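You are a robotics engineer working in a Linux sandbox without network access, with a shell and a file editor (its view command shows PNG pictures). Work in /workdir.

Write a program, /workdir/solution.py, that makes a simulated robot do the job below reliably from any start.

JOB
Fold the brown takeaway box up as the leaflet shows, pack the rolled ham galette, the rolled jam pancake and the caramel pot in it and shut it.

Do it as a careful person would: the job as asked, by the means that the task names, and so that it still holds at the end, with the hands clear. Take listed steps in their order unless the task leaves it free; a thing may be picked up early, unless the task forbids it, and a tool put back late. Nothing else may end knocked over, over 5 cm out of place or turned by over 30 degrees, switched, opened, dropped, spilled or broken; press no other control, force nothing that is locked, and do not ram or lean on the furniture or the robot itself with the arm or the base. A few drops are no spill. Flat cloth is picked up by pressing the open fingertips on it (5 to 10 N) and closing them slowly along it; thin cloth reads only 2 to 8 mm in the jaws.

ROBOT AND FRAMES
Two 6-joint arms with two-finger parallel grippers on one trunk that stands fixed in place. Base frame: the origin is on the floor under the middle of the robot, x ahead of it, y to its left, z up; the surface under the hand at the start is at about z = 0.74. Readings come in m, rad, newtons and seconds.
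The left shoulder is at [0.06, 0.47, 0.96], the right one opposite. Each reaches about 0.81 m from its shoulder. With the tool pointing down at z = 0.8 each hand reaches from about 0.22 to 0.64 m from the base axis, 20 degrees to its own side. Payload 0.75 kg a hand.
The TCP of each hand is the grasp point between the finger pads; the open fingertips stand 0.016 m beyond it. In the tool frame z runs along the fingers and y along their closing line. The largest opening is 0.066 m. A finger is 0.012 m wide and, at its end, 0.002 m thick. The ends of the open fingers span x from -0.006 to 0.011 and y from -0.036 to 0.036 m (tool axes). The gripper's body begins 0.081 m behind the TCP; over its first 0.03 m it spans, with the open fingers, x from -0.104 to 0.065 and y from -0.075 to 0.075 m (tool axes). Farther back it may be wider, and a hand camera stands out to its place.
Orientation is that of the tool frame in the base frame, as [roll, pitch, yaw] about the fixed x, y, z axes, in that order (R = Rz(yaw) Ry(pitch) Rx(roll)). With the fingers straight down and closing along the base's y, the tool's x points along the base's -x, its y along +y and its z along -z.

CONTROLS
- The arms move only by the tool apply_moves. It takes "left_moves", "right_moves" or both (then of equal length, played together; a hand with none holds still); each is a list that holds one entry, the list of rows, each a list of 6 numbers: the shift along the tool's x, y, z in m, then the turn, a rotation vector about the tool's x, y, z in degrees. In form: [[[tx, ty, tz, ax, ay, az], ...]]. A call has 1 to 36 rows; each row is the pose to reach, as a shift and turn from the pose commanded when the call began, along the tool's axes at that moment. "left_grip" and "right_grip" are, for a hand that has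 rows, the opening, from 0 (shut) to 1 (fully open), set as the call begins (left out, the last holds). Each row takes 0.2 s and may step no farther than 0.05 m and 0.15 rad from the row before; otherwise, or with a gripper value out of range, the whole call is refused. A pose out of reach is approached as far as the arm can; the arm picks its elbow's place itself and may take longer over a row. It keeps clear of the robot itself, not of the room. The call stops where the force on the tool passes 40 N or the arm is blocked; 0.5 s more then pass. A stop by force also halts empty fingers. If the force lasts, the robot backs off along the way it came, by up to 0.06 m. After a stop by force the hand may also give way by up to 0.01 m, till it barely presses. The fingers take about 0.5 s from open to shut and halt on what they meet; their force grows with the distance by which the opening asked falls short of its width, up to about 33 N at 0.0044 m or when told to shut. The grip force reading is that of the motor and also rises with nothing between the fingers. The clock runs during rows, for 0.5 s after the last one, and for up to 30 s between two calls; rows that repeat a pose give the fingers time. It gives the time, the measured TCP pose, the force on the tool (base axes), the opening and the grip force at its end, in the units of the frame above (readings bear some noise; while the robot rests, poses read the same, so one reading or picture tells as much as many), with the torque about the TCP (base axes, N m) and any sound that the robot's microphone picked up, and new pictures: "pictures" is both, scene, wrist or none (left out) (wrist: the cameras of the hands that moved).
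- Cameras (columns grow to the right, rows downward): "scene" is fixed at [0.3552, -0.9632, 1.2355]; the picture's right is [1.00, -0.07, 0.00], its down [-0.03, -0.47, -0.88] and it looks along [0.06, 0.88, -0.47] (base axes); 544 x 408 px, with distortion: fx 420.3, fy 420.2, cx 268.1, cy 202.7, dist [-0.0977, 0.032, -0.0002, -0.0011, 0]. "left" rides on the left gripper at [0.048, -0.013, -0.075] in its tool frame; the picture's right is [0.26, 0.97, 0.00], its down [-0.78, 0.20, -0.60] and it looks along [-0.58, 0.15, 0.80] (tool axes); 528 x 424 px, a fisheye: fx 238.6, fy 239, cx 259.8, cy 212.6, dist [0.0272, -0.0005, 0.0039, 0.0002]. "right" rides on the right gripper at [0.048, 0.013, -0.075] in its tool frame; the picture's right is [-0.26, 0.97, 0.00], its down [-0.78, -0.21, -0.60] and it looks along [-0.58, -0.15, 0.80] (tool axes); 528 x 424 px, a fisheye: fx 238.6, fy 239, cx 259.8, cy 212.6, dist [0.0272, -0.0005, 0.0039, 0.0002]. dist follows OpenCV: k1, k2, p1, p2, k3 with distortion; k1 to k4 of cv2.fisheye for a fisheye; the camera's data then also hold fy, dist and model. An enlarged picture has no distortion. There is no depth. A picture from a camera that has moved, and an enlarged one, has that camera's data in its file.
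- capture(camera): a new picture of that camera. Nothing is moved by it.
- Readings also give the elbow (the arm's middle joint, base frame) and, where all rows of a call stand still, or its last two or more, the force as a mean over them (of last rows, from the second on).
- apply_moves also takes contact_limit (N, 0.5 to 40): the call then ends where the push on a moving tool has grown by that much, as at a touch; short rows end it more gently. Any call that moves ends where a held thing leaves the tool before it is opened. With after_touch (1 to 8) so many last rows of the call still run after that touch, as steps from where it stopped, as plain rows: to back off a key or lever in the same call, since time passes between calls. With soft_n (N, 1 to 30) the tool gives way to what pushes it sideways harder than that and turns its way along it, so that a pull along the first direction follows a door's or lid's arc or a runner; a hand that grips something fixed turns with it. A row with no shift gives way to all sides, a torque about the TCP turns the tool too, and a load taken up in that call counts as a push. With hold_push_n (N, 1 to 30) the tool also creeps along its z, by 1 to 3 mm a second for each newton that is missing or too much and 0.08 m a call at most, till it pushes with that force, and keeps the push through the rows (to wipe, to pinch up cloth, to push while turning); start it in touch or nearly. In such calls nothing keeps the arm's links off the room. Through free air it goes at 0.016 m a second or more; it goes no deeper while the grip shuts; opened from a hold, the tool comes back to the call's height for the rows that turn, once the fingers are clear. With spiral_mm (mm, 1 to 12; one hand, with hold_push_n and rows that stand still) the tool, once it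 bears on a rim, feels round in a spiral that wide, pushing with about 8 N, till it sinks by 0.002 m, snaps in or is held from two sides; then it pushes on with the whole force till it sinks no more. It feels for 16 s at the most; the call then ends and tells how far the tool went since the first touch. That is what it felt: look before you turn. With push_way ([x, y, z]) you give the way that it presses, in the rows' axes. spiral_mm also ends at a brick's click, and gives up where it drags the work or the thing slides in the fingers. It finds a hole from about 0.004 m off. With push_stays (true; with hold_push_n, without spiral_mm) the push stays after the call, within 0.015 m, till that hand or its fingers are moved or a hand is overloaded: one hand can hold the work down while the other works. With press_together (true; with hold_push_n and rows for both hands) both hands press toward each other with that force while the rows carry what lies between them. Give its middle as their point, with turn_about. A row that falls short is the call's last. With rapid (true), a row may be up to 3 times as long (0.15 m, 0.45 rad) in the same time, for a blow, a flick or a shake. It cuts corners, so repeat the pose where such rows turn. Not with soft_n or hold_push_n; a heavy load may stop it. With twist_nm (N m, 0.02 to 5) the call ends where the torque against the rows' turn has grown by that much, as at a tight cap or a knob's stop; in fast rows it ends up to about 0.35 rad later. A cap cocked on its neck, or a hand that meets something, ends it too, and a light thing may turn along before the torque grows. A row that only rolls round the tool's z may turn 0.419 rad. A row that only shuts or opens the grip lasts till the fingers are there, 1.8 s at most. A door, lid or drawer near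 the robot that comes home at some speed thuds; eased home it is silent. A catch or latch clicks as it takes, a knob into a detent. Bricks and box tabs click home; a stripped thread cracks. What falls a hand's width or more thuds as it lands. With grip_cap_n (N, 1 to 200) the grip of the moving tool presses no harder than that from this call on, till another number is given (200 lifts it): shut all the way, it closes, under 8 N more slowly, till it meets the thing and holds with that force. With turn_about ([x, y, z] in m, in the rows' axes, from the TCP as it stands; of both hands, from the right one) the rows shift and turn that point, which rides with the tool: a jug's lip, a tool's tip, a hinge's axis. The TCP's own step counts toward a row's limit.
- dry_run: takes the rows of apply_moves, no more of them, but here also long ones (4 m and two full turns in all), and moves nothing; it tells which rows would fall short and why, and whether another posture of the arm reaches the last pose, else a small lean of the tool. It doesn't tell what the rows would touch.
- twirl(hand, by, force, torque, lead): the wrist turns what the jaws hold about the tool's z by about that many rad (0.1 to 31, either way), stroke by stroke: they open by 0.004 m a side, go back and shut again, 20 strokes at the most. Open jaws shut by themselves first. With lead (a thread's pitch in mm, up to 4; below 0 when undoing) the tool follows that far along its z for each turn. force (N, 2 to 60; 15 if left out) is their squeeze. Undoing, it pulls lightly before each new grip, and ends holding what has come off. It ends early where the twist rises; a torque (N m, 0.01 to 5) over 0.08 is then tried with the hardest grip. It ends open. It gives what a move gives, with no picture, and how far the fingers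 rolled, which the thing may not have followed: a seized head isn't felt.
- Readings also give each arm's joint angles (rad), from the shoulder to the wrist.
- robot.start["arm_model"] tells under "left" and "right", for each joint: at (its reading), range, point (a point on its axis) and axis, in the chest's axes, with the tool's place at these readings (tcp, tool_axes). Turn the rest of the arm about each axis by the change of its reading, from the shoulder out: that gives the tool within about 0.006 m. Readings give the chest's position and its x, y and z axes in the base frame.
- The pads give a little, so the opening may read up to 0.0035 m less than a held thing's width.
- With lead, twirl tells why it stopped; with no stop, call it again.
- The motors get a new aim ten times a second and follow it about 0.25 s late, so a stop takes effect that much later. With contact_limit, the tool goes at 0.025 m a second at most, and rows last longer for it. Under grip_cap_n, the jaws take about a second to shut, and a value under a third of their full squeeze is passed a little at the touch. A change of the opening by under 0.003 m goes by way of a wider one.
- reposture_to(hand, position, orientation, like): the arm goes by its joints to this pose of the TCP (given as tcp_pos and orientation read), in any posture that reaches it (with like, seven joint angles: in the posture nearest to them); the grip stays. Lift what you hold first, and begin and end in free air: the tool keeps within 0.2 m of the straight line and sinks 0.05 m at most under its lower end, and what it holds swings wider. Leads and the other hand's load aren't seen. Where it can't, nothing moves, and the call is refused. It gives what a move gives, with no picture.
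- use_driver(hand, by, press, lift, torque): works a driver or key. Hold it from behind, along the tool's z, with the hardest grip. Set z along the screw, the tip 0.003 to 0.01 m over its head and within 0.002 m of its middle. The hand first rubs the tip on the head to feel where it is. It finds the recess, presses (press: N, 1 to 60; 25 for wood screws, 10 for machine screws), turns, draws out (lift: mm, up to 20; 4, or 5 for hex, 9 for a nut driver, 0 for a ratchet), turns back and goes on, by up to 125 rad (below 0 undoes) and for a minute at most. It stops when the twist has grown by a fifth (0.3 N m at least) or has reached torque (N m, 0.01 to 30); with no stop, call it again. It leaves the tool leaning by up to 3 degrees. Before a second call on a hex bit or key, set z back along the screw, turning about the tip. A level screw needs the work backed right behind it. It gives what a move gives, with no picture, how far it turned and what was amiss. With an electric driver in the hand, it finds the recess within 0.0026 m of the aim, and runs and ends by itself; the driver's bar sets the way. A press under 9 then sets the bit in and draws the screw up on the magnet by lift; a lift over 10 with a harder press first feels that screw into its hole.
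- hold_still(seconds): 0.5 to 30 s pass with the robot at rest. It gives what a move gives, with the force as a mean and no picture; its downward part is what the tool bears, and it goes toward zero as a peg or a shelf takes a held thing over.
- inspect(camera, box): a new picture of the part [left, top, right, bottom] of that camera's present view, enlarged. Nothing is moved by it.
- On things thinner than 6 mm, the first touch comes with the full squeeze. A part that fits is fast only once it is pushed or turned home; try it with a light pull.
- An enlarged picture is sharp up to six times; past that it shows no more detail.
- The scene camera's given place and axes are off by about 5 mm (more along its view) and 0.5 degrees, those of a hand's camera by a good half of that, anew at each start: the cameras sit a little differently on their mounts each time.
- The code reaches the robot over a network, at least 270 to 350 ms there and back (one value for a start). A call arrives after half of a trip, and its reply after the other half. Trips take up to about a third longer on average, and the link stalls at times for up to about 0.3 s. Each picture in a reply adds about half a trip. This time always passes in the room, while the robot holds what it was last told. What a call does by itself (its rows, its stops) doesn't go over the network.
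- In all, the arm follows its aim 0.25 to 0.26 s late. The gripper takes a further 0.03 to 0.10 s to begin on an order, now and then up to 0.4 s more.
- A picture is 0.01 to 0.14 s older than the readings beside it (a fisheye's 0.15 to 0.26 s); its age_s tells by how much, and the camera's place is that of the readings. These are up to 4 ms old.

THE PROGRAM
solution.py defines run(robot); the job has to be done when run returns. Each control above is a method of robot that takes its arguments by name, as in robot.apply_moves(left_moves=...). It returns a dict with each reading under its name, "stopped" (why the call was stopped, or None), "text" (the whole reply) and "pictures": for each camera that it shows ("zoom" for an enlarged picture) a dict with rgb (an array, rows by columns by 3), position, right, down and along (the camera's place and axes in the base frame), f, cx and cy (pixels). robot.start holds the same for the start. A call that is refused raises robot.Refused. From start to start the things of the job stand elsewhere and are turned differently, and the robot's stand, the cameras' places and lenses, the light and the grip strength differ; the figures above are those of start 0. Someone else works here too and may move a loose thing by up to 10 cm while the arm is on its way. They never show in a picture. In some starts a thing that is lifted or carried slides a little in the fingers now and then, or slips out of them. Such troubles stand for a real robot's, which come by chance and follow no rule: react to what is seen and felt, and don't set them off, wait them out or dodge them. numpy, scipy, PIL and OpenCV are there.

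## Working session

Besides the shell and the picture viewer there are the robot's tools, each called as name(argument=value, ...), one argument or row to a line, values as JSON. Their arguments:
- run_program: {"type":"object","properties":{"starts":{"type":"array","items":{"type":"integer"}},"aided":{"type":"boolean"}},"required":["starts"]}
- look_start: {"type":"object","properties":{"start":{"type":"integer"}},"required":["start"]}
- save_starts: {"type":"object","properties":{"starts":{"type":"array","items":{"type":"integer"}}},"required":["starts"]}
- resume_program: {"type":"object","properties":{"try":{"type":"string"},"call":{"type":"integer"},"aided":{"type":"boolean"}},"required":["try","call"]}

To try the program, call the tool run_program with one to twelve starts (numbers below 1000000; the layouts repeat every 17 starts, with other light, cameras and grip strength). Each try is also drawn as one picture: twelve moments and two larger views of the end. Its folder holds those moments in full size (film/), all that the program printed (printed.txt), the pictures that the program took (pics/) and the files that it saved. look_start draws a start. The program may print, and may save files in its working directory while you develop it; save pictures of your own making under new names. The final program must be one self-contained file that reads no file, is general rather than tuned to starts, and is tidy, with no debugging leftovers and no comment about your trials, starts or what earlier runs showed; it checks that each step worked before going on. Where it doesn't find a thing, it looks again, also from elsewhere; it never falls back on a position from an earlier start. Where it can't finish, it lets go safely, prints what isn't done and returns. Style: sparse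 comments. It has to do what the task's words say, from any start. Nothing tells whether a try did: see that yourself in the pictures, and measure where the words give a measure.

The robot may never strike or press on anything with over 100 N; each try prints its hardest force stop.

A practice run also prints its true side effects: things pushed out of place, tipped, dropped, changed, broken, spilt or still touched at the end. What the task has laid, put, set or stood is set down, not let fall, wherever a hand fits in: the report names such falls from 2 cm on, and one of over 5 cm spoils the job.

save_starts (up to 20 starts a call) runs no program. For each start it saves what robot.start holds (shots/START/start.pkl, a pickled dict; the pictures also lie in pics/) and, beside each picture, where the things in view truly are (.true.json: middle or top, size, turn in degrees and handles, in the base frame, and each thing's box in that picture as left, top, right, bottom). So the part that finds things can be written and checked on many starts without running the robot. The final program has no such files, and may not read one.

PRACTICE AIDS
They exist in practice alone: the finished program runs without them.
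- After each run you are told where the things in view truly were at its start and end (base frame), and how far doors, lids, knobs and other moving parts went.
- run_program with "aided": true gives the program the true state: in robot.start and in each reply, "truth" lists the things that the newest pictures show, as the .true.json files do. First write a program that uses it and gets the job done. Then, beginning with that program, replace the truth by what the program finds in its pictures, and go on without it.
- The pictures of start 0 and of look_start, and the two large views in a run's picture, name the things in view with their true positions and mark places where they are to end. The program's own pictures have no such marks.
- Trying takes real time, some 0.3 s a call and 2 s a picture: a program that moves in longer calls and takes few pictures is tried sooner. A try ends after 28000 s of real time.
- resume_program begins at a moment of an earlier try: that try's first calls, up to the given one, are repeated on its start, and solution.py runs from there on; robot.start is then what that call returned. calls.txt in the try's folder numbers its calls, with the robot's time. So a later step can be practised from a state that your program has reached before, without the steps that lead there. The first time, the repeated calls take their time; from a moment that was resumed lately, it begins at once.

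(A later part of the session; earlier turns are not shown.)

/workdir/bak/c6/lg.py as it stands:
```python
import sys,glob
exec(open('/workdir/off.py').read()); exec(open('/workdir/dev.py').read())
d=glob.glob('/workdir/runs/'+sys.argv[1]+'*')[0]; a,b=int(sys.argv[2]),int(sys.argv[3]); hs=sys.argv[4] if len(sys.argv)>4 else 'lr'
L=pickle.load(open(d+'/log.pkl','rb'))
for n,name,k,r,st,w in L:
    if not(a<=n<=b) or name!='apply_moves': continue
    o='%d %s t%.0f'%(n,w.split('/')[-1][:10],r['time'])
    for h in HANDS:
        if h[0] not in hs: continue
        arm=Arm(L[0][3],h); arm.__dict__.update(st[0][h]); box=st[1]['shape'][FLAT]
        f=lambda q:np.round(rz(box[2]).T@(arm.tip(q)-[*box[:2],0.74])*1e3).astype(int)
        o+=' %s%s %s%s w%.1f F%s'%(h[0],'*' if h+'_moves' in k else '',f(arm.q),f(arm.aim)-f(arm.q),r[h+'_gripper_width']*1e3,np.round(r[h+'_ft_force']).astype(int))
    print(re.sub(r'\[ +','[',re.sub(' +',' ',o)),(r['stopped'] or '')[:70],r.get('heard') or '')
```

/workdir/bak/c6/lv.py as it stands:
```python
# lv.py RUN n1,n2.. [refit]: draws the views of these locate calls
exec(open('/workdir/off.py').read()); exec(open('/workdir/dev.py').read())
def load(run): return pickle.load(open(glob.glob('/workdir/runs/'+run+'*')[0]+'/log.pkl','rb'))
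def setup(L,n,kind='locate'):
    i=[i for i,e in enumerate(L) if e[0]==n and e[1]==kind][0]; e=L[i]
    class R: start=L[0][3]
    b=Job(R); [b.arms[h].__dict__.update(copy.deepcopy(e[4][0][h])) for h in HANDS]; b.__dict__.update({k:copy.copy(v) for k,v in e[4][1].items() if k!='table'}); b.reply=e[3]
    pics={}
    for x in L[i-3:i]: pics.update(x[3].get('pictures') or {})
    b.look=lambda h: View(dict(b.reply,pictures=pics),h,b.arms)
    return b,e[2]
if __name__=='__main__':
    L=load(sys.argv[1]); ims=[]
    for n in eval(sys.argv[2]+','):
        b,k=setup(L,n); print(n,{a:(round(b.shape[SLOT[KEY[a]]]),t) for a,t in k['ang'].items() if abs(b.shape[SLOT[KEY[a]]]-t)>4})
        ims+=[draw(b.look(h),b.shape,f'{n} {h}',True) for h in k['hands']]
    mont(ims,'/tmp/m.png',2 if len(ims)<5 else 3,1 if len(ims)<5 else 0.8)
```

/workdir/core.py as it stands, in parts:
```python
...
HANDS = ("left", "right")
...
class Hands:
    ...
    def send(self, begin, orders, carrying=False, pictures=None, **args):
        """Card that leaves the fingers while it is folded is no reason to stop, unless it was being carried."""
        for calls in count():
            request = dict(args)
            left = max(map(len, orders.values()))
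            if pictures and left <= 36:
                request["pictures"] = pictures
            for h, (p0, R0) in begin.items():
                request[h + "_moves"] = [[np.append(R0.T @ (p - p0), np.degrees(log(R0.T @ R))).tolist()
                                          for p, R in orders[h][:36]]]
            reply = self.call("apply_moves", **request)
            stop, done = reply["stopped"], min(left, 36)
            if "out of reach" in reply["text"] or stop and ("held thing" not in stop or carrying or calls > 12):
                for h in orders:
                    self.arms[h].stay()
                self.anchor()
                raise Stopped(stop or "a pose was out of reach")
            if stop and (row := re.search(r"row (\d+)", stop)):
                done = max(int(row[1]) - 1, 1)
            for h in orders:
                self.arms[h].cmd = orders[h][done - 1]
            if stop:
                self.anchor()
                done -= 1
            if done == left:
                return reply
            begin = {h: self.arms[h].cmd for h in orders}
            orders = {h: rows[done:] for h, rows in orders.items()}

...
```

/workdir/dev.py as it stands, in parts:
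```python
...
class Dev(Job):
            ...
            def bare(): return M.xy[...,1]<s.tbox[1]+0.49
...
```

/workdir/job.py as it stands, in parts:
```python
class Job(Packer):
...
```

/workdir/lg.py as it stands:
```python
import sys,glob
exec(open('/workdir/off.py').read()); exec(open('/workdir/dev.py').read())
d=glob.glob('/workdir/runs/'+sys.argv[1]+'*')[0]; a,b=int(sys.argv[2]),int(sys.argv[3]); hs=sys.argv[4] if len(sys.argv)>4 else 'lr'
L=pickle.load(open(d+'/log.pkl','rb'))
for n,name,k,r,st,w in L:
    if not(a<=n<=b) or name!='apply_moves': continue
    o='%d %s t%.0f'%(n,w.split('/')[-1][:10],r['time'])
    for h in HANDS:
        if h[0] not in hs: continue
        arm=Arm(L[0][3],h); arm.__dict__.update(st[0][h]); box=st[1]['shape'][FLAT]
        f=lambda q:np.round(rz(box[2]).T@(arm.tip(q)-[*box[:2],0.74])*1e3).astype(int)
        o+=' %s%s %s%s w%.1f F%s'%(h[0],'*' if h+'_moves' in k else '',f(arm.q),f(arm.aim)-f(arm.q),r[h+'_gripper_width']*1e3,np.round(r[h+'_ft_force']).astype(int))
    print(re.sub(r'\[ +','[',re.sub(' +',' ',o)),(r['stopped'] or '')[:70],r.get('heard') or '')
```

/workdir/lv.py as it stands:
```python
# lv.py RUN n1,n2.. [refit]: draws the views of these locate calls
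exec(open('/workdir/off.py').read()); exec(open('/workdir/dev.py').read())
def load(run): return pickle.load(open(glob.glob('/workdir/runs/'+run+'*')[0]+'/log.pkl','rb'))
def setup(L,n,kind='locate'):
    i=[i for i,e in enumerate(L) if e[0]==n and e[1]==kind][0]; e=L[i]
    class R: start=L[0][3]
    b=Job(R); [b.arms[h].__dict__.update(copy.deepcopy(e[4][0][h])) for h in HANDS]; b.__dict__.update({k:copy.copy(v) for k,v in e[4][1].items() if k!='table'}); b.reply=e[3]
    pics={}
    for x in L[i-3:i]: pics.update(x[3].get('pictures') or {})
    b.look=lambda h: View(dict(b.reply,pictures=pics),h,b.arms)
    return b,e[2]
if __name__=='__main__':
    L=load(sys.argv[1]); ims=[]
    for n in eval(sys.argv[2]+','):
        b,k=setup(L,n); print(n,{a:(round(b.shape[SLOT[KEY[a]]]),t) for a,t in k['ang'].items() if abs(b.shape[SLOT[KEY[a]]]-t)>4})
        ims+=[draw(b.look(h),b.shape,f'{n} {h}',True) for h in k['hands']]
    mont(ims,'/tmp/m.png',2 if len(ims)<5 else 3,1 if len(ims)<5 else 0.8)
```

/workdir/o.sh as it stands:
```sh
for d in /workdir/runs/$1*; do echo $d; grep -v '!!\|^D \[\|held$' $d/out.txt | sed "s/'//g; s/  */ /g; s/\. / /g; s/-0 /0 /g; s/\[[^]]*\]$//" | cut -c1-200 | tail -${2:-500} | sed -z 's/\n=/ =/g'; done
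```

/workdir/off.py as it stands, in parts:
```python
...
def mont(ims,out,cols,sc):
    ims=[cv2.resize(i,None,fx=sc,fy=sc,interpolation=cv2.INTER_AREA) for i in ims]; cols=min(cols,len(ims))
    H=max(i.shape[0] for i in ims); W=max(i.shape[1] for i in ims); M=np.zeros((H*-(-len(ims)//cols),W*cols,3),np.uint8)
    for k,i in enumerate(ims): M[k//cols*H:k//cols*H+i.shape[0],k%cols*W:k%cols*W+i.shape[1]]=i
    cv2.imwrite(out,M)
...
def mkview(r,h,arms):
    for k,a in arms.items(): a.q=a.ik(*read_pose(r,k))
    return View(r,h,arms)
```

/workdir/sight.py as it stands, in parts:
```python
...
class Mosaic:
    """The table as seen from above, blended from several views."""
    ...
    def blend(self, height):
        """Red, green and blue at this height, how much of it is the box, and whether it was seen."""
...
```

run_program(
  starts=[18,22,26,31,37,50,45,42],
  aided=true,
)

```text
start 18: the program ran to its end; ended at 860 s after 402 calls; force stops 0; side effects: none; picture: runs/068_start18/film.png
truly, at the start (base frame, m): brown takeaway box middle [0.379, -0.057, 0.741], turned -148.0 degrees; rolled ham galette middle [0.552, 0.289, 0.752], turned 124.0 degrees; brown takeaway box inside top [0.38, -0.058, 0.743], turned -148.0 degrees; rolled jam pancake middle [0.321, 0.334, 0.752], turned 142.0 degrees; caramel pot middle [0.342, 0.217, 0.749], turned -123.0 degrees; brown takeaway box front wall middle [0.32, 0.037, 0.741], turned to -0.0 degrees (shut 90.0, open 0.0); brown takeaway box wall top middle [0.304, 0.062, 0.741], turned to -0.0 degrees (shut 90.0, open 0.0); brown takeaway box right side middle [0.277, -0.121, 0.741], turned to 0.0 degrees (shut 90.0, open 0.0); brown takeaway box inner wall middle [0.288, 0.087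, 0.741], turned to -0.0 degrees (shut 90.0, open 0.0); brown takeaway box right front ear middle [0.218, -0.028, 0.741], turned to -0.0 degrees (shut 90.0, open 0.0); brown takeaway box left side middle [0.481, 0.008, 0.741], turned to 0.0 degrees (shut 90.0, open 0.0); brown takeaway box left front ear middle [0.422, 0.101, 0.741], turned to -0.0 degrees (shut 90.0, open 0.0); brown takeaway box back wall middle [0.438, -0.15, 0.741], turned to -0.0 degrees (shut 90.0, open 0.0); brown takeaway box right back ear middle [0.336, -0.214, 0.741], turned to 0.0 degrees (shut 90.0, open 0.0); brown takeaway box left back ear middle [0.54, -0.085, 0.741], turned to 0.0 degrees (shut 90.0, open 0.0); brown takeaway box lid middle [0.495, -0.239, 0.741], turned to 0.0 degrees (shut 90.0, open 0.0)
truly, at the end (base frame, m): brown takeaway box middle [0.371, -0.035, 0.741], turned 179.0 degrees; brown takeaway box wall top middle [0.373, 0.045, 0.794], turned to 91.0 degrees (shut 90.0, open 0.0); brown takeaway box front wall middle [0.373, 0.049, 0.768], turned to 89.5 degrees (shut 90.0, open 0.0); brown takeaway box inner wall middle [0.373, 0.042, 0.768], turned to 89.5 degrees (shut 90.0, open 0.0); brown takeaway box lid middle [0.371, -0.041, 0.792], turned to 91.9 degrees (shut 90.0, open 0.0); brown takeaway box right lid wing middle [0.283, -0.036, 0.771], turned to 93.3 degrees (shut 90.0, open 0.0); brown takeaway box right side middle [0.277, -0.033, 0.768], turned to 89.4 degrees (shut 90.0, open 0.0); brown takeaway box left lid wing middle [0.46, -0.04, 0.771], turned to 92.5 degrees (shut 90.0, open 0.0); brown takeaway box left side middle [0.465, -0.038, 0.768], turned to 89.4 degrees (shut 90.0, open 0.0); brown takeaway box back wall middle [0.369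, -0.12, 0.768], turned to 90.0 degrees (shut 90.0, open 0.0); brown takeaway box right back ear middle [0.304, -0.115, 0.768], turned to 89.6 degrees (shut 90.0, open 0.0); box leaflet middle [0.741, -0.185, 0.873], turned -84.0 degrees
truly, parts that move: brown takeaway box front wall turns from 90 (shut) to 0 (open) degrees: -0 at the start, -0 to 90.6 on the way, 89.5 at the end; brown takeaway box wall top turns from 90 (shut) to 0 (open) degrees: -0 at the start, -0 to 96.4 on the way, 91 at the end; brown takeaway box right side turns from 90 (shut) to 0 (open) degrees: 0 at the start, -0.2 to 134.8 on the way, 89.4 at the end; brown takeaway box inner wall turns from 90 (shut) to 0 (open) degrees: -0 at the start, -0 to 110 on the way, 89.5 at the end; brown takeaway box right front ear turns from 90 (shut) to 0 (open) degrees: -0 at the start, -1.2 to 156.6 on the way, 89.6 at the end; brown takeaway box left side turns from 90 (shut) to 0 (open) degrees: 0 at the start, -0.1 to 137.2 on the way, 89.4 at the end; brown takeaway box left front ear turns from 90 (shut) to 0 (open) degrees: -0 at the start, -4 to 134.4 on the way, 89.6 at the end; brown takeaway box back wall turns from 90 (shut) to 0 (open) degrees: -0 at the start, -1.3 to 90.5 on the way, 90 at the end

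start 22: the program ran to its end; ended at 881 s after 404 calls; force stops 0; side effects: none; picture: runs/068_start22/film.png
truly, at the start (base frame, m): brown takeaway box middle [0.444, -0.089, 0.741], turned -168.0 degrees; rolled ham galette middle [0.623, 0.238, 0.752], turned 26.0 degrees; brown takeaway box inside top [0.445, -0.091, 0.743], turned -168.0 degrees; rolled jam pancake middle [0.466, 0.3, 0.752], turned -100.0 degrees; caramel pot middle [0.355, 0.241, 0.749], turned -27.0 degrees; brown takeaway box right side middle [0.326, -0.113, 0.741], turned to 0.0 degrees (shut 90.0, open 0.0); brown takeaway box right front ear middle [0.304, -0.006, 0.741], turned to -0.0 degrees (shut 90.0, open 0.0); brown takeaway box front wall middle [0.422, 0.019, 0.741], turned to -0.0 degrees (shut 90.0, open 0.0); brown takeaway box right back ear middle [0.348, -0.221, 0.741], turned to 0.0 degrees (shut 90.0, open 0.0); brown takeaway box wall top middle [0.416, 0.049, 0.741], turned to -0.0 degrees (shut 90.0, open 0.0); brown takeaway box back wall middle [0.467, -0.198, 0.741], turned to -0.0 degrees (shut 90.0, open 0.0); brown takeaway box inner wall middle [0.41, 0.077, 0.741], turned to -0.0 degrees (shut 90.0, open 0.0); brown takeaway box left side middle [0.563, -0.065, 0.741], turned to 0.0 degrees (shut 90.0, open 0.0); brown takeaway box left front ear middle [0.54, 0.043, 0.741], turned to -0.0 degrees (shut 90.0, open 0.0); brown takeaway box right lid wing middle [0.381, -0.326, 0.741], turned to 0.0 degrees (shut 90.0, open 0.0); brown takeaway box left back ear middle [0.585, -0.173, 0.741], turned to 0.0 degrees (shut 90.0, open 0.0)
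truly, at the end (base frame, m): brown takeaway box middle [0.369, -0.035, 0.741], turned -180.0 degrees; brown takeaway box wall top middle [0.369, 0.046, 0.794], turned to 90.8 degrees (shut 90.0, open 0.0); brown takeaway box front wall middle [0.369, 0.049, 0.768], turned to 89.5 degrees (shut 90.0, open 0.0); brown takeaway box inner wall middle [0.369, 0.043, 0.768], turned to 89.7 degrees (shut 90.0, open 0.0); brown takeaway box lid middle [0.37, -0.041, 0.792], turned to 93.1 degrees (shut 90.0, open 0.0); brown takeaway box right lid wing middle [0.281, -0.039, 0.771], turned to 93.2 degrees (shut 90.0, open 0.0); brown takeaway box right side middle [0.275, -0.036, 0.768], turned to 89.5 degrees (shut 90.0, open 0.0); brown takeaway box left lid wing middle [0.458, -0.038, 0.771], turned to 93.5 degrees (shut 90.0, open 0.0); brown takeaway box left side middle [0.464, -0.034, 0.768], turned to 89.5 degrees (shut 90.0, open 0.0); brown takeaway box back wall middle [0.37, -0.12, 0.768], turned to 88.8 degrees (shut 90.0, open 0.0); brown takeaway box right back ear middle [0.305, -0.116, 0.768], turned to 89.5 degrees (shut 90.0, open 0.0); box leaflet middle [0.781, -0.17, 0.873], turned -106.0 degrees
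truly, parts that move: brown takeaway box right side turns from 90 (shut) to 0 (open) degrees: 0 at the start, 0 to 132.7 on the way, 89.5 at the end; brown takeaway box right front ear turns from 90 (shut) to 0 (open) degrees: -0 at the start, -0 to 152.3 on the way, 89.6 at the end; brown takeaway box front wall turns from 90 (shut) to 0 (open) degrees: -0 at the start, -0 to 90.6 on the way, 89.5 at the end; brown takeaway box right back ear turns from 90 (shut) to 0 (open) degrees: 0 at the start, -2.1 to 164.2 on the way, 89.5 at the end; brown takeaway box wall top turns from 90 (shut) to 0 (open) degrees: -0 at the start, -0 to 97.3 on the way, 90.8 at the end; brown takeaway box back wall turns from 90 (shut) to 0 (open) degrees: -0 at the start, -0.6 to 90.5 on the way, 88.8 at the end; brown takeaway box inner wall turns from 90 (shut) to 0 (open) degrees: -0 at the start, -0 to 109.2 on the way, 89.7 at the end; brown takeaway box left side turns from 90 (shut) to 0 (open) degrees: 0 at the start, -0.4 to 137.3 on the way, 89.5 at the end

start 26: the program ran to its end; ended at 417 s after 192 calls; force stops 0; side effects: none; picture: runs/068_start26/film.png
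truly, at the start (base frame, m): brown takeaway box middle [0.339, -0.051, 0.741], turned 178.0 degrees; rolled ham galette middle [0.557, 0.062, 0.752], turned 164.0 degrees; brown takeaway box inside top [0.339, -0.052, 0.743], turned 178.0 degrees; rolled jam pancake middle [0.38, 0.192, 0.752], turned -14.0 degrees; caramel pot middle [0.304, 0.337, 0.749], turned 57.0 degrees; brown takeaway box back wall middle [0.335, -0.161, 0.741], turned to -0.0 degrees (shut 90.0, open 0.0); brown takeaway box left side middle [0.46, -0.055, 0.741], turned to 0.0 degrees (shut 90.0, open 0.0); brown takeaway box front wall middle [0.343, 0.06, 0.741], turned to -0.0 degrees (shut 90.0, open 0.0); brown takeaway box right side middle [0.218, -0.047, 0.741], turned to 0.0 degrees (shut 90.0, open 0.0); brown takeaway box wall top middle [0.344, 0.09, 0.741], turned to -0.0 degrees (shut 90.0, open 0.0); brown takeaway box left back ear middle [0.456, -0.165, 0.741], turned to 0.0 degrees (shut 90.0, open 0.0); brown takeaway box left front ear middle [0.463, 0.055, 0.741], turned to -0.0 degrees (shut 90.0, open 0.0); brown takeaway box right back ear middle [0.215, -0.157, 0.741], turned to 0.0 degrees (shut 90.0, open 0.0); brown takeaway box right front ear middle [0.222, 0.063, 0.741], turned to -0.0 degrees (shut 90.0, open 0.0); brown takeaway box inner wall middle [0.344, 0.119, 0.741], turned to -0.0 degrees (shut 90.0, open 0.0); brown takeaway box lid middle [0.332, -0.267, 0.741], turned to 0.0 degrees (shut 90.0, open 0.0)
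truly, at the end (base frame, m): brown takeaway box middle [0.411, -0.118, 0.741], turned 173.0 degrees; rolled ham galette middle [0.518, 0.214, 0.752], turned 119.0 degrees; brown takeaway box inside top [0.411, -0.12, 0.743], turned 173.0 degrees; rolled jam pancake middle [0.399, 0.29, 0.752], turned 31.0 degrees; caramel pot middle [0.304, 0.337, 0.749], turned 57.0 degrees; brown takeaway box inner wall middle [0.432, 0.051, 0.742], turned to 0.0 degrees (shut 90.0, open 0.0); brown takeaway box wall top middle [0.428, 0.021, 0.742], turned to 0.0 degrees (shut 90.0, open 0.0); brown takeaway box lid middle [0.385, -0.333, 0.742], turned to -0.0 degrees (shut 90.0, open 0.0); brown takeaway box back wall middle [0.398, -0.228, 0.741], turned to 0.0 degrees (shut 90.0, open 0.0); brown takeaway box left back ear middle [0.5, -0.24, 0.766], turned to -0.4 degrees (shut 90.0, open 0.0); brown takeaway box front wall middle [0.425, -0.008, 0.742], turned to 0.0 degrees (shut 90.0, open 0.0); brown takeaway box left lid wing middle [0.494, -0.35, 0.742], turned to 0.2 degrees (shut 90.0, open 0.0); brown takeaway box right front ear middle [0.306, 0.005, 0.749], turned to 0.3 degrees (shut 90.0, open 0.0); brown takeaway box left front ear middle [0.527, -0.021, 0.766], turned to -0.4 degrees (shut 90.0, open 0.0); brown takeaway box right lid wing middle [0.276, -0.323, 0.742], turned to 0.2 degrees (shut 90.0, open 0.0); brown takeaway box right back ear middle [0.28, -0.213, 0.75], turned to 0.7 degrees (shut 90.0, open 0.0)
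truly, parts that move: brown takeaway box back wall turns from 90 (shut) to 0 (open) degrees: -0 at the start, -0.4 to 0.1 on the way, 0 at the end; brown takeaway box left side turns from 90 (shut) to 0 (open) degrees: 0 at the start, 0 to 137.6 on the way, 70.5 at the end; brown takeaway box front wall turns from 90 (shut) to 0 (open) degrees: -0 at the start, -0 to 0.3 on the way, 0 at the end; brown takeaway box right side turns from 90 (shut) to 0 (open) degrees: 0 at the start, 0 to 52.6 on the way, 17 at the end; brown takeaway box wall top turns from 90 (shut) to 0 (open) degrees: -0 at the start, -0 to -0 on the way, 0 at the end; brown takeaway box left back ear turns from 90 (shut) to 0 (open) degrees: 0 at the start, -4.2 to 1.2 on the way, -0.4 at the end; brown takeaway box left front ear turns from 90 (shut) to 0 (open) degrees: -0 at the start, -4.3 to 0.1 on the way, -0.4 at the end; brown takeaway box right back ear turns from 90 (shut) to 0 (open) degrees: 0 at the start, -1.7 to 1.2 on the way, 0.7 at the end

start 31: the program ran to its end; ended at 791 s after 344 calls; force stops 0; side effects: crepe box front is still touched; crepe box inner is still touched; picture: runs/068_start31/film.png
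truly, at the start (base frame, m): brown takeaway box middle [0.296, -0.055, 0.741], turned 151.0 degrees; rolled ham galette middle [0.538, 0.074, 0.752], turned 13.0 degrees; brown takeaway box inside top [0.295, -0.056, 0.743], turned 151.0 degrees; rolled jam pancake middle [0.407, 0.245, 0.752], turned 66.0 degrees; caramel pot middle [0.242, 0.202, 0.749], turned 41.0 degrees; brown takeaway box inner wall middle [0.378, 0.095, 0.741], turned to -0.0 degrees (shut 90.0, open 0.0); brown takeaway box wall top middle [0.363, 0.069, 0.741], turned to -0.0 degrees (shut 90.0, open 0.0); brown takeaway box back wall middle [0.243, -0.152, 0.741], turned to -0.0 degrees (shut 90.0, open 0.0); brown takeaway box front wall middle [0.349, 0.043, 0.741], turned to -0.0 degrees (shut 90.0, open 0.0); brown takeaway box right side middle [0.19, 0.003, 0.741], turned to 0.0 degrees (shut 90.0, open 0.0); brown takeaway box left side middle [0.402, -0.112, 0.741], turned to -0.0 degrees (shut 90.0, open 0.0); brown takeaway box right front ear middle [0.243, 0.1, 0.741], turned to -0.0 degrees (shut 90.0, open 0.0); brown takeaway box left back ear middle [0.349, -0.209, 0.741], turned to 0.0 degrees (shut 90.0, open 0.0); brown takeaway box left front ear middle [0.455, -0.015, 0.741], turned to -0.0 degrees (shut 90.0, open 0.0); brown takeaway box lid middle [0.193, -0.244, 0.741], turned to 0.0 degrees (shut 90.0, open 0.0); brown takeaway box left lid wing middle [0.288, -0.3, 0.741], turned to 0.0 degrees (shut 90.0, open 0.0)
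truly, at the end (base frame, m): brown takeaway box middle [0.363, -0.032, 0.742], turned 179.0 degrees; rolled ham galette middle [0.476, 0.163, 0.752], turned 61.0 degrees; brown takeaway box inside top [0.363, -0.034, 0.743], turned 179.0 degrees; rolled jam pancake middle [0.407, 0.245, 0.752], turned 66.0 degrees; caramel pot middle [0.249, 0.257, 0.749], turned 42.0 degrees; brown takeaway box front wall middle [0.365, 0.052, 0.768], turned to 89.6 degrees (shut 90.0, open 0.0); brown takeaway box inner wall middle [0.365, 0.046, 0.768], turned to 86.9 degrees (shut 90.0, open 0.0); brown takeaway box wall top middle [0.365, 0.049, 0.794], turned to 93.7 degrees (shut 90.0, open 0.0); brown takeaway box lid flap middle [0.358, -0.283, 0.903], turned to -1.3 degrees (shut 90.0, open 0.0); brown takeaway box left side middle [0.457, -0.034, 0.768], turned to 89.6 degrees (shut 90.0, open 0.0); brown takeaway box right side middle [0.269, -0.03, 0.768], turned to 89.6 degrees (shut 90.0, open 0.0); brown takeaway box lid middle [0.359, -0.214, 0.829], turned to 13.3 degrees (shut 90.0, open 0.0); brown takeaway box left back ear middle [0.426, -0.116, 0.768], turned to 86.3 degrees (shut 90.0, open 0.0); brown takeaway box right back ear middle [0.297, -0.114, 0.768], turned to 85.1 degrees (shut 90.0, open 0.0); brown takeaway box left lid wing middle [0.461, -0.206, 0.843], turned to 53.2 degrees (shut 90.0, open 0.0); brown takeaway box back wall middle [0.361, -0.138, 0.756], turned to 33.8 degrees (shut 90.0, open 0.0)
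truly, parts that move: brown takeaway box inner wall turns from 90 (shut) to 0 (open) degrees: -0 at the start, -0 to 109.1 on the way, 86.9 at the end; brown takeaway box wall top turns from 90 (shut) to 0 (open) degrees: -0 at the start, -0 to 96.6 on the way, 93.7 at the end; brown takeaway box back wall turns from 90 (shut) to 0 (open) degrees: -0 at the start, -0.4 to 78.6 on the way, 33.8 at the end; brown takeaway box front wall turns from 90 (shut) to 0 (open) degrees: -0 at the start, -0 to 90.6 on the way, 89.6 at the end; brown takeaway box right side turns from 90 (shut) to 0 (open) degrees: 0 at the start, 0 to 131.8 on the way, 89.6 at the end; brown takeaway box left side turns from 90 (shut) to 0 (open) degrees: -0 at the start, -0 to 136.7 on the way, 89.6 at the end; brown takeaway box right front ear turns from 90 (shut) to 0 (open) degrees: -0 at the start, -0 to 151.6 on the way, 89.6 at the end; brown takeaway box left back ear turns from 90 (shut) to 0 (open) degrees: 0 at the start, -3.5 to 167.2 on the way, 86.3 at the end

start 37: the program ran to its end; ended at 952 s after 425 calls; force stops 0; side effects: none; picture: runs/068_start37/film.png
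truly, at the start (base frame, m): brown takeaway box middle [0.35, -0.248, 0.741], turned 138.0 degrees; rolled ham galette middle [0.489, 0.06, 0.752], turned 113.0 degrees; brown takeaway box inside top [0.348, -0.249, 0.743], turned 138.0 degrees; rolled jam pancake middle [0.266, 0.092, 0.752], turned -5.0 degrees; caramel pot middle [0.335, 0.002, 0.749], turned -179.0 degrees; brown takeaway box left side middle [0.439, -0.329, 0.741], turned to -0.0 degrees (shut 90.0, open 0.0); brown takeaway box left back ear middle [0.365, -0.41, 0.741], turned to 0.0 degrees (shut 90.0, open 0.0); brown takeaway box left front ear middle [0.513, -0.247, 0.741], turned to -0.0 degrees (shut 90.0, open 0.0); box leaflet middle [0.721, -0.338, 0.873], turned -94.0 degrees; brown takeaway box back wall middle [0.275, -0.33, 0.741], turned to -0.0 degrees (shut 90.0, open 0.0); brown takeaway box front wall middle [0.424, -0.166, 0.741], turned to -0.0 degrees (shut 90.0, open 0.0); brown takeaway box right front ear middle [0.334, -0.085, 0.741], turned to -0.0 degrees (shut 90.0, open 0.0); brown takeaway box wall top middle [0.444, -0.144, 0.741], turned to -0.0 degrees (shut 90.0, open 0.0); brown takeaway box left lid wing middle [0.284, -0.485, 0.741], turned to 0.0 degrees (shut 90.0, open 0.0); brown takeaway box inner wall middle [0.464, -0.122, 0.741], turned to -0.0 degrees (shut 90.0, open 0.0); brown takeaway box right side middle [0.26, -0.167, 0.741], turned to 0.0 degrees (shut 90.0, open 0.0)
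truly, at the end (base frame, m): brown takeaway box middle [0.372, -0.032, 0.741], turned 180.0 degrees; brown takeaway box wall top middle [0.372, 0.049, 0.795], turned to 89.1 degrees (shut 90.0, open 0.0); brown takeaway box front wall middle [0.372, 0.052, 0.768], turned to 89.5 degrees (shut 90.0, open 0.0); brown takeaway box inner wall middle [0.372, 0.046, 0.769], turned to 90.8 degrees (shut 90.0, open 0.0); brown takeaway box right front ear middle [0.307, 0.049, 0.768], turned to 89.6 degrees (shut 90.0, open 0.0); brown takeaway box lid middle [0.372, -0.037, 0.791], turned to 92.4 degrees (shut 90.0, open 0.0); brown takeaway box right lid wing middle [0.284, -0.034, 0.771], turned to 93.2 degrees (shut 90.0, open 0.0); brown takeaway box right side middle [0.278, -0.032, 0.768], turned to 89.5 degrees (shut 90.0, open 0.0); brown takeaway box left lid wing middle [0.46, -0.035, 0.771], turned to 93.5 degrees (shut 90.0, open 0.0); brown takeaway box left side middle [0.466, -0.032, 0.768], turned to 89.5 degrees (shut 90.0, open 0.0); brown takeaway box back wall middle [0.372, -0.116, 0.768], turned to 90.0 degrees (shut 90.0, open 0.0); brown takeaway box right back ear middle [0.307, -0.113, 0.768], turned to 89.6 degrees (shut 90.0, open 0.0); copper sleeve middle [0.495, 0.465, 0.75], turned -90.0 degrees; star burner middle [0.3, 0.505, 0.751], turned -78.0 degrees; box leaflet middle [0.721, -0.338, 0.873], turned -94.0 degrees
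truly, parts that move: brown takeaway box left side turns from 90 (shut) to 0 (open) degrees: -0 at the start, -0 to 136.4 on the way, 89.5 at the end; brown takeaway box left back ear turns from 90 (shut) to 0 (open) degrees: 0 at the start, -2.9 to 164.8 on the way, 89.6 at the end; brown takeaway box left front ear turns from 90 (shut) to 0 (open) degrees: -0 at the start, -2.9 to 133.9 on the way, 89.6 at the end; brown takeaway box back wall turns from 90 (shut) to 0 (open) degrees: -0 at the start, -0.5 to 90.5 on the way, 90 at the end; brown takeaway box front wall turns from 90 (shut) to 0 (open) degrees: -0 at the start, -0 to 90.6 on the way, 89.5 at the end; brown takeaway box right front ear turns from 90 (shut) to 0 (open) degrees: -0 at the start, -0 to 150.5 on the way, 89.6 at the end; brown takeaway box wall top turns from 90 (shut) to 0 (open) degrees: -0 at the start, -0 to 96.9 on the way, 89.1 at the end; brown takeaway box left lid wing turns from 90 (shut) to 0 (open) degrees: 0 at the start, -1.9 to 172 on the way, 93.5 at the end

start 50: the program ran to its end; ended at 886 s after 414 calls; force stops 0; side effects: none; picture: runs/068_start50/film.png
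truly, at the start (base frame, m): brown takeaway box middle [0.474, -0.213, 0.741], turned 179.0 degrees; rolled ham galette middle [0.563, 0.045, 0.752], turned -20.0 degrees; brown takeaway box inside top [0.474, -0.214, 0.743], turned 179.0 degrees; rolled jam pancake middle [0.371, 0.192, 0.752], turned 151.0 degrees; caramel pot middle [0.316, 0.042, 0.749], turned 12.0 degrees; brown takeaway box right front ear middle [0.356, -0.1, 0.741], turned to -0.0 degrees (shut 90.0, open 0.0); brown takeaway box inner wall middle [0.478, -0.043, 0.741], turned to -0.0 degrees (shut 90.0, open 0.0); brown takeaway box right side middle [0.354, -0.21, 0.741], turned to 0.0 degrees (shut 90.0, open 0.0); brown takeaway box wall top middle [0.477, -0.072, 0.741], turned to -0.0 degrees (shut 90.0, open 0.0); brown takeaway box front wall middle [0.477, -0.102, 0.741], turned to -0.0 degrees (shut 90.0, open 0.0); brown takeaway box right back ear middle [0.352, -0.32, 0.741], turned to 0.0 degrees (shut 90.0, open 0.0); brown takeaway box back wall middle [0.472, -0.323, 0.741], turned to -0.0 degrees (shut 90.0, open 0.0); brown takeaway box left front ear middle [0.597, -0.105, 0.741], turned to -0.0 degrees (shut 90.0, open 0.0)
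truly, at the end (base frame, m): brown takeaway box middle [0.374, -0.032, 0.741], turned -179.0 degrees; brown takeaway box wall top middle [0.373, 0.049, 0.794], turned to 90.6 degrees (shut 90.0, open 0.0); brown takeaway box front wall middle [0.373, 0.052, 0.768], turned to 89.5 degrees (shut 90.0, open 0.0); brown takeaway box inner wall middle [0.373, 0.045, 0.768], turned to 89.8 degrees (shut 90.0, open 0.0); brown takeaway box lid middle [0.375, -0.038, 0.791], turned to 92.5 degrees (shut 90.0, open 0.0); brown takeaway box right lid wing middle [0.286, -0.037, 0.771], turned to 92.5 degrees (shut 90.0, open 0.0); brown takeaway box right side middle [0.28, -0.034, 0.768], turned to 89.5 degrees (shut 90.0, open 0.0); brown takeaway box left side middle [0.469, -0.03, 0.768], turned to 89.5 degrees (shut 90.0, open 0.0); brown takeaway box back wall middle [0.376, -0.117, 0.768], turned to 89.9 degrees (shut 90.0, open 0.0); brown takeaway box right back ear middle [0.311, -0.115, 0.768], turned to 89.6 degrees (shut 90.0, open 0.0); box leaflet middle [0.732, -0.342, 0.873], turned -95.0 degrees; star burner middle [0.4, 0.555, 0.751], turned -78.0 degrees
truly, parts that move: brown takeaway box right front ear turns from 90 (shut) to 0 (open) degrees: -0 at the start, -0.1 to 156.2 on the way, 89.6 at the end; brown takeaway box inner wall turns from 90 (shut) to 0 (open) degrees: -0 at the start, -0 to 109.1 on the way, 89.8 at the end; brown takeaway box right side turns from 90 (shut) to 0 (open) degrees: 0 at the start, 0 to 134 on the way, 89.5 at the end; brown takeaway box wall top turns from 90 (shut) to 0 (open) degrees: -0 at the start, -0 to 96.4 on the way, 90.6 at the end; brown takeaway box front wall turns from 90 (shut) to 0 (open) degrees: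 -0 at the start, -0 to 90.6 on the way, 89.5 at the end; brown takeaway box right back ear turns from 90 (shut) to 0 (open) degrees: 0 at the start, -2.1 to 163.2 on the way, 89.6 at the end; brown takeaway box back wall turns from 90 (shut) to 0 (open) degrees: -0 at the start, -0.5 to 90.5 on the way, 89.9 at the end; brown takeaway box left front ear turns from 90 (shut) to 0 (open) degrees: -0 at the start, -3.4 to 134.1 on the way, 89.6 at the end

start 45: the program ran to its end; ended at 231 s after 75 calls; force stops 0; side effects: order caramel on the floor; order caramel was dropped, not set down; picture: runs/068_start45/film.png
truly, at the start (base frame, m): brown takeaway box middle [0.433, -0.241, 0.741], turned -167.0 degrees; rolled ham galette middle [0.552, 0.102, 0.752], turned 109.0 degrees; brown takeaway box inside top [0.433, -0.242, 0.743], turned -167.0 degrees; rolled jam pancake middle [0.366, 0.132, 0.752], turned -30.0 degrees; caramel pot middle [0.419, 0.031, 0.749], turned -15.0 degrees; brown takeaway box right side middle [0.315, -0.268, 0.741], turned to 0.0 degrees (shut 90.0, open 0.0); brown takeaway box back wall middle [0.457, -0.349, 0.741], turned to -0.0 degrees (shut 90.0, open 0.0); brown takeaway box right back ear middle [0.34, -0.375, 0.741], turned to 0.0 degrees (shut 90.0, open 0.0); brown takeaway box front wall middle [0.408, -0.133, 0.741], turned to -0.0 degrees (shut 90.0, open 0.0); brown takeaway box right front ear middle [0.291, -0.16, 0.741], turned to -0.0 degrees (shut 90.0, open 0.0); brown takeaway box wall top middle [0.401, -0.104, 0.741], turned to -0.0 degrees (shut 90.0, open 0.0); brown takeaway box left side middle [0.55, -0.214, 0.741], turned to 0.0 degrees (shut 90.0, open 0.0);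 brown takeaway box inner wall middle [0.395, -0.075, 0.741], turned to -0.0 degrees (shut 90.0, open 0.0); brown takeaway box left back ear middle [0.575, -0.321, 0.741], turned to 0.0 degrees (shut 90.0, open 0.0); brown takeaway box left front ear middle [0.526, -0.107, 0.741], turned to -0.0 degrees (shut 90.0, open 0.0); brown takeaway box lid middle [0.481, -0.452, 0.741], turned to 0.0 degrees (shut 90.0, open 0.0)
truly, at the end (base frame, m): brown takeaway box middle [0.433, -0.241, 0.741], turned -167.0 degrees; rolled ham galette middle [0.473, 0.182, 0.752], turned 121.0 degrees; brown takeaway box inside top [0.433, -0.242, 0.743], turned -167.0 degrees; rolled jam pancake middle [0.577, 0.227, 0.752], turned -30.0 degrees; caramel pot middle [0.552, 0.17, 0.023], turned -144.0 degrees; brown takeaway box right back ear middle [0.34, -0.375, 0.741], turned to 0.0 degrees (shut 90.0, open 0.0); brown takeaway box right side middle [0.315, -0.268, 0.741], turned to 0.0 degrees (shut 90.0, open 0.0); brown takeaway box back wall middle [0.457, -0.349, 0.741], turned to -0.0 degrees (shut 90.0, open 0.0); brown takeaway box right lid wing middle [0.374, -0.479, 0.741], turned to 0.0 degrees (shut 90.0, open 0.0); brown takeaway box right front ear middle [0.291, -0.16, 0.741], turned to -0.0 degrees (shut 90.0, open 0.0); brown takeaway box lid middle [0.481, -0.452, 0.741], turned to 0.0 degrees (shut 90.0, open 0.0); brown takeaway box front wall middle [0.408, -0.133, 0.741], turned to -0.0 degrees (shut 90.0, open 0.0); brown takeaway box wall top middle [0.401, -0.104, 0.741], turned to -0.0 degrees (shut 90.0, open 0.0); brown takeaway box inner wall middle [0.395, -0.075, 0.741], turned to -0.0 degrees (shut 90.0, open 0.0); brown takeaway box left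 back ear middle [0.575, -0.321, 0.741], turned to 0.0 degrees (shut 90.0, open 0.0); brown takeaway box left side middle [0.55, -0.214, 0.741], turned to 0.0 degrees (shut 90.0, open 0.0)
truly, parts that move: brown takeaway box right side turns from 90 (shut) to 0 (open) degrees: 0 at the start, 0 to 0 on the way, 0 at the end; brown takeaway box back wall turns from 90 (shut) to 0 (open) degrees: -0 at the start, -0 to -0 on the way, -0 at the end; brown takeaway box right back ear turns from 90 (shut) to 0 (open) degrees: 0 at the start, 0 to 0 on the way, 0 at the end; brown takeaway box front wall turns from 90 (shut) to 0 (open) degrees: -0 at the start, -0 to -0 on the way, -0 at the end; brown takeaway box right front ear turns from 90 (shut) to 0 (open) degrees: -0 at the start, -0 to -0 on the way, -0 at the end; brown takeaway box wall top turns from 90 (shut) to 0 (open) degrees: -0 at the start, -0 to -0 on the way, -0 at the end; brown takeaway box left side turns from 90 (shut) to 0 (open) degrees: 0 at the start, 0 to 0 on the way, 0 at the end; brown takeaway box inner wall turns from 90 (shut) to 0 (open) degrees: -0 at the start, -0 to -0 on the way, -0 at the end

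start 42: the program ran to its end; ended at 859 s after 405 calls; force stops 0; side effects: none; picture: runs/068_start42/film.png
truly, at the start (base frame, m): brown takeaway box middle [0.369, -0.197, 0.741], turned -162.0 degrees; rolled ham galette middle [0.509, 0.205, 0.752], turned 160.0 degrees; brown takeaway box inside top [0.37, -0.199, 0.743], turned -162.0 degrees; rolled jam pancake middle [0.381, 0.094, 0.752], turned 74.0 degrees; caramel pot middle [0.289, 0.093, 0.749], turned -62.0 degrees; brown takeaway box front wall middle [0.335, -0.092, 0.741], turned to -0.0 degrees (shut 90.0, open 0.0); brown takeaway box left side middle [0.484, -0.16, 0.741], turned to 0.0 degrees (shut 90.0, open 0.0); brown takeaway box wall top middle [0.326, -0.064, 0.741], turned to -0.0 degrees (shut 90.0, open 0.0); brown takeaway box left front ear middle [0.45, -0.055, 0.741], turned to -0.0 degrees (shut 90.0, open 0.0); brown takeaway box back wall middle [0.404, -0.303, 0.741], turned to -0.0 degrees (shut 90.0, open 0.0); brown takeaway box right side middle [0.255, -0.235, 0.741], turned to 0.0 degrees (shut 90.0, open 0.0); brown takeaway box inner wall middle [0.317, -0.036, 0.741], turned to -0.0 degrees (shut 90.0, open 0.0); brown takeaway box right front ear middle [0.221, -0.13, 0.741], turned to -0.0 degrees (shut 90.0, open 0.0); brown takeaway box left back ear middle [0.518, -0.265, 0.741], turned to 0.0 degrees (shut 90.0, open 0.0); brown takeaway box right back ear middle [0.289, -0.339, 0.741], turned to 0.0 degrees (shut 90.0, open 0.0); brown takeaway box lid middle [0.436, -0.403, 0.741], turned to 0.0 degrees (shut 90.0, open 0.0)
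truly, at the end (base frame, m): brown takeaway box middle [0.375, -0.035, 0.741], turned -179.0 degrees; brown takeaway box wall top middle [0.374, 0.046, 0.795], turned to 89.2 degrees (shut 90.0, open 0.0); brown takeaway box front wall middle [0.374, 0.049, 0.768], turned to 89.5 degrees (shut 90.0, open 0.0); brown takeaway box inner wall middle [0.374, 0.042, 0.768], turned to 90.7 degrees (shut 90.0, open 0.0); brown takeaway box lid middle [0.375, -0.04, 0.792], turned to 91.7 degrees (shut 90.0, open 0.0); brown takeaway box right lid wing middle [0.287, -0.039, 0.772], turned to 93.6 degrees (shut 90.0, open 0.0); brown takeaway box right side middle [0.281, -0.037, 0.768], turned to 89.4 degrees (shut 90.0, open 0.0); brown takeaway box left side middle [0.47, -0.034, 0.768], turned to 89.4 degrees (shut 90.0, open 0.0); brown takeaway box back wall middle [0.377, -0.12, 0.768], turned to 90.0 degrees (shut 90.0, open 0.0); brown takeaway box right back ear middle [0.312, -0.117, 0.768], turned to 89.6 degrees (shut 90.0, open 0.0); box leaflet middle [0.741, -0.309, 0.873], turned -87.0 degrees; copper sleeve middle [0.545, 0.515, 0.75], turned -90.0 degrees; star burner middle [0.35, 0.555, 0.751], turned -78.0 degrees
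truly, parts that move: brown takeaway box front wall turns from 90 (shut) to 0 (open) degrees: -0 at the start, -0 to 90.6 on the way, 89.5 at the end; brown takeaway box left side turns from 90 (shut) to 0 (open) degrees: 0 at the start, 0 to 137.8 on the way, 89.4 at the end; brown takeaway box wall top turns from 90 (shut) to 0 (open) degrees: -0 at the start, -0 to 96.5 on the way, 89.2 at the end; brown takeaway box left front ear turns from 90 (shut) to 0 (open) degrees: -0 at the start, -5.3 to 131.7 on the way, 89.6 at the end; brown takeaway box back wall turns from 90 (shut) to 0 (open) degrees: -0 at the start, -0.9 to 90.5 on the way, 90 at the end; brown takeaway box right side turns from 90 (shut) to 0 (open) degrees: 0 at the start, 0 to 134.8 on the way, 89.4 at the end; brown takeaway box inner wall turns from 90 (shut) to 0 (open) degrees: -0 at the start, -0 to 109.2 on the way, 90.7 at the end; brown takeaway box right front ear turns from 90 (shut) to 0 (open) degrees: -0 at the start, -1.4 to 150.5 on the way, 89.6 at the end
```

```bash
cd /workdir; sh o.sh 068_start45; python3 lg.py 068_start45 40 75 l; sh o.sh 068_start26 14; sh o.sh 068_start31 22
```

```text
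/workdir/runs/068_start45
gauge  =14 set up
D carry galette [552 100 108.] -> [475 180 120.] lean 24 off -2 cpu 11
F20 galette true [552 102 752 109 0] uv [192 308.] err 0 0 -1 True
S25 seen 4 true 4 z 11 tilt 0
F30 galette true [473 182 752 121 0] uv [133 403.] err 1 0 -1 True
D carry pancake [367 132 150.] -> [580 225 150.] lean 7 off 0 cpu 12
F33 pancake true [366 132 752 -30 0] uv [ 18 378.] err 3 0 0 True
S38 seen -1 true 2 z 12 tilt 0
F43 pancake true [577 227 752 -30 0] uv [245 424.] err 2 0 0 True
D carry pot [418 32 0.] -> [220 90 0.] lean 0 off 0 cpu 14
F46 pot true [419 31 749 -15 0] uv [ 47 268.] err 0 1 0 True
S51 seen None true 3 z 12 tilt 0
 >> 53 carry heard: thud
EXC 75 Failed(not all of the food was found) [seq:if on: b.attempt(f); b.point(name), attempt:return stage(), <lambda>:both = lambda what, step: [(what, lambda s=s: step(s)) for s, side:self.repeat(st
40 carry t145 l* [248 423 3][0 -2 1] w49.6 F[-8 4 1]  
41 carry t147 l* [250 421 98][-2 0 -3] w49.6 F[1 -2 -6]  
42 carry t148 l* [249 421 116][-1 0 -1] w65.6 F[1 -1 -6]  
44 carry t150 l* [249 421 117][-1 0 -2] w65.6 F[3 -1 -5]  
45 carry t156 l* [47 270 94][-1 -1 0] w65.6 F[-13 16 0]  
47 carry t159 l* [47 269 33][0 0 1] w65.6 F[0 0 4]  
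48 carry t161 l* [47 269 4][0 0 -1] w65.6 F[1 0 3]  
49 carry t164 l* [46 270 -1][1 -1 4] w47.0 F[-4 4 2]  
50 carry t168 l* [-131 372 19][-3 -2 1] w47.0 F[5 -10 -5]  
52 carry t170 l* [-135 376 1][1 -6 2] w47.0 F[-3 7 4]  
53 carry t173 l* [-135 375 0][1 -5 4] w57.0 F[0 0 0]  thud
54 carry t175 l* [-137 369 95][3 1 0] w57.0 F[0 0 -7]  
55 carry t176 l* [-137 369 115][3 1 0] w65.9 F[0 0 -7]  
57 find_food t178 l* [-137 369 153][3 1 -3] w65.9 F[0 -2 -6]  
58 find_food t185 l* [31 484 205][3 2 -1] w65.9 F[2 -2 -5]  
60 find_food t189 l* [32 485 207][2 1 -3] w65.9 F[-2 1 -5]  
61 find_food t192 l* [-12 291 205][1 0 -1] w65.9 F[-11 15 -4]  
63 find_food t196 l* [-11 291 204][0 0 0] w65.9 F[-10 13 -5]  
64 find_food t202 l* [191 533 201][0 1 3] w65.9 F[-11 4 -2]  
66 find_food t206 l* [191 534 202][0 0 2] w65.9 F[-10 3 -3]  
67 find_food t209 l* [14 516 204][-2 -2 0] w65.9 F[10 -7 0]  
69 find_food t213 l* [12 515 204][0 -1 0] w65.9 F[9 -6 0]  
70 find_food t217 l* [26 344 204][1 0 0] w65.9 F[-10 11 -4]  
72 find_food t221 l* [26 344 205][1 0 -1] w65.9 F[-9 10 -3]  
73 find_food t229 l* [66 353 204][1 0 0] w65.9 F[-4 5 1]  
74 find_food t230 l* [66 353 204][1 0 0] w65.9 F[-4 4 1]  
/workdir/runs/068_start26
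=77 far side
L86 Sp90 @401 -122 -7 e -1 -1 -0.3 
L89 @401 -122 -7 e 0 -2 -0.3 96 0.83 
L97 Sp71 @399 -119 -7 e 0 -1 -0.1 
D stop the ear was missed
L128 Sn24 @410 -118 -6 e 0 0 -0.3 268 0.88  =128 near side
L131 @410 -118 -7 e -2 0 -0.6 195 0.90 {Sn: (31, 24)}
D stop the side wall was missed
L144 Sn17 @411 -118 -7 e 0 0 -0.2 
D stop the side wall was missed
D stop the side wall was missed
D stop the side wall was missed
EXC 192 Failed(the card does not stay as folded) 
/workdir/runs/068_start31
=188 near front ear
L202 F42 Sp62 EFn84 @363 -126 1 e 0 0 0.3 {Sn: (100, 88)} =202 front wall
L232 I109 T71 F90 Sp88 EFn90 EFp90 @366 -70 0 e 0 0 0.3 {I: (90, 109), T: (90, 71)}
 >> 235 seat_front heard: click, click
L244 I85 T94 @366 -69 0 e 0 0 0.2  =244 inner wall
L261 EBp86 @364 -30 0 e 0 0 -0.0  =261 far back ear
L272 EBn84 @364 -30 0 e 0 0 0.0  =272 near back ear
L286 B25 L13 @365 -30 0 e 0 2 0.4 142 0.70 {L: (1, 13), B: (33, 25)} =286 back wall
L289 @365 -30 0 e 0 2 0.4 145 0.71 {L: (2, 13), B: (33, 25)}
L305 B33 Wp53 @363 -29 -1 e 0 1 -0.1 144 0.70 {L: (2, 14)}
L308 @363 -29 -1 e 0 1 -0.1 148 0.73 {L: (2, 14), Wp: (38, 53)}
L318 @362 -30 -1 e 0 1 -0.0 163 0.77 {L: (2, 14), Wp: (41, 53)}
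L321 @362 -30 -1 e 0 1 -0.1 164 0.77 {L: (2, 14), Wp: (39, 53)}
L331 @363 -31 -1 e 1 0 0.0 145 0.69 {L: (2, 13)}
L334 @363 -31 -1 e 1 1 -0.0 161 0.76 {L: (2, 13), Wp: (42, 53)}
L344 @363 -31 -1 e 1 1 0.2 147 0.70 {L: (3, 13)}
EXC 344 Failed(the card does not stay as folded) 
```

```bash
cd /workdir && cat > mo.py <<'E'
exec(open('lv.py').read().split("if __name__")[0])
def survey_views(L):
    e=[x for x in L if x[1]=='point'][0]
    class R: start=L[0][3]
    b=Job(R); [b.arms[h].__dict__.update(copy.deepcopy(e[4][0][h])) for h in HANDS]; b.__dict__.update(e[4][1])
    return b,[mkview(x[3],h,b.arms) for x in L if 0<x[0]<=e[0] and x[1]=='apply_moves' and x[3].get('pictures') for h in HANDS]
if __name__=='__main__':
    ims=[]
    for r in sys.argv[1:]:
        b,vs=survey_views(load(r)); m=Mosaic(vs,b.shape,(0.16,-0.3),(0.84,0.56)); R,G,B,box,seen=m.blend(0)
        im=np.dstack([B,G,R]).clip(0,255).astype(np.uint8).copy()
        cv2.drawContours(im,cv2.findContours(m.bare().astype(np.uint8),cv2.RETR_LIST,cv2.CHAIN_APPROX_NONE)[0],-1,(0,255,0),1)
        im=im[::-1,::-1].copy(); cv2.putText(im,r[9:],(3,20),0,0.6,(0,255,255),2); ims.append(im)
    mont(ims,'/tmp/m.png',3,1)
E
python3 mo.py 068_start45 068_start50 068_start37 068_start22 068_start18 068_start42 068_start26 068_start31 067_start6
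```

```text
(no output)
```

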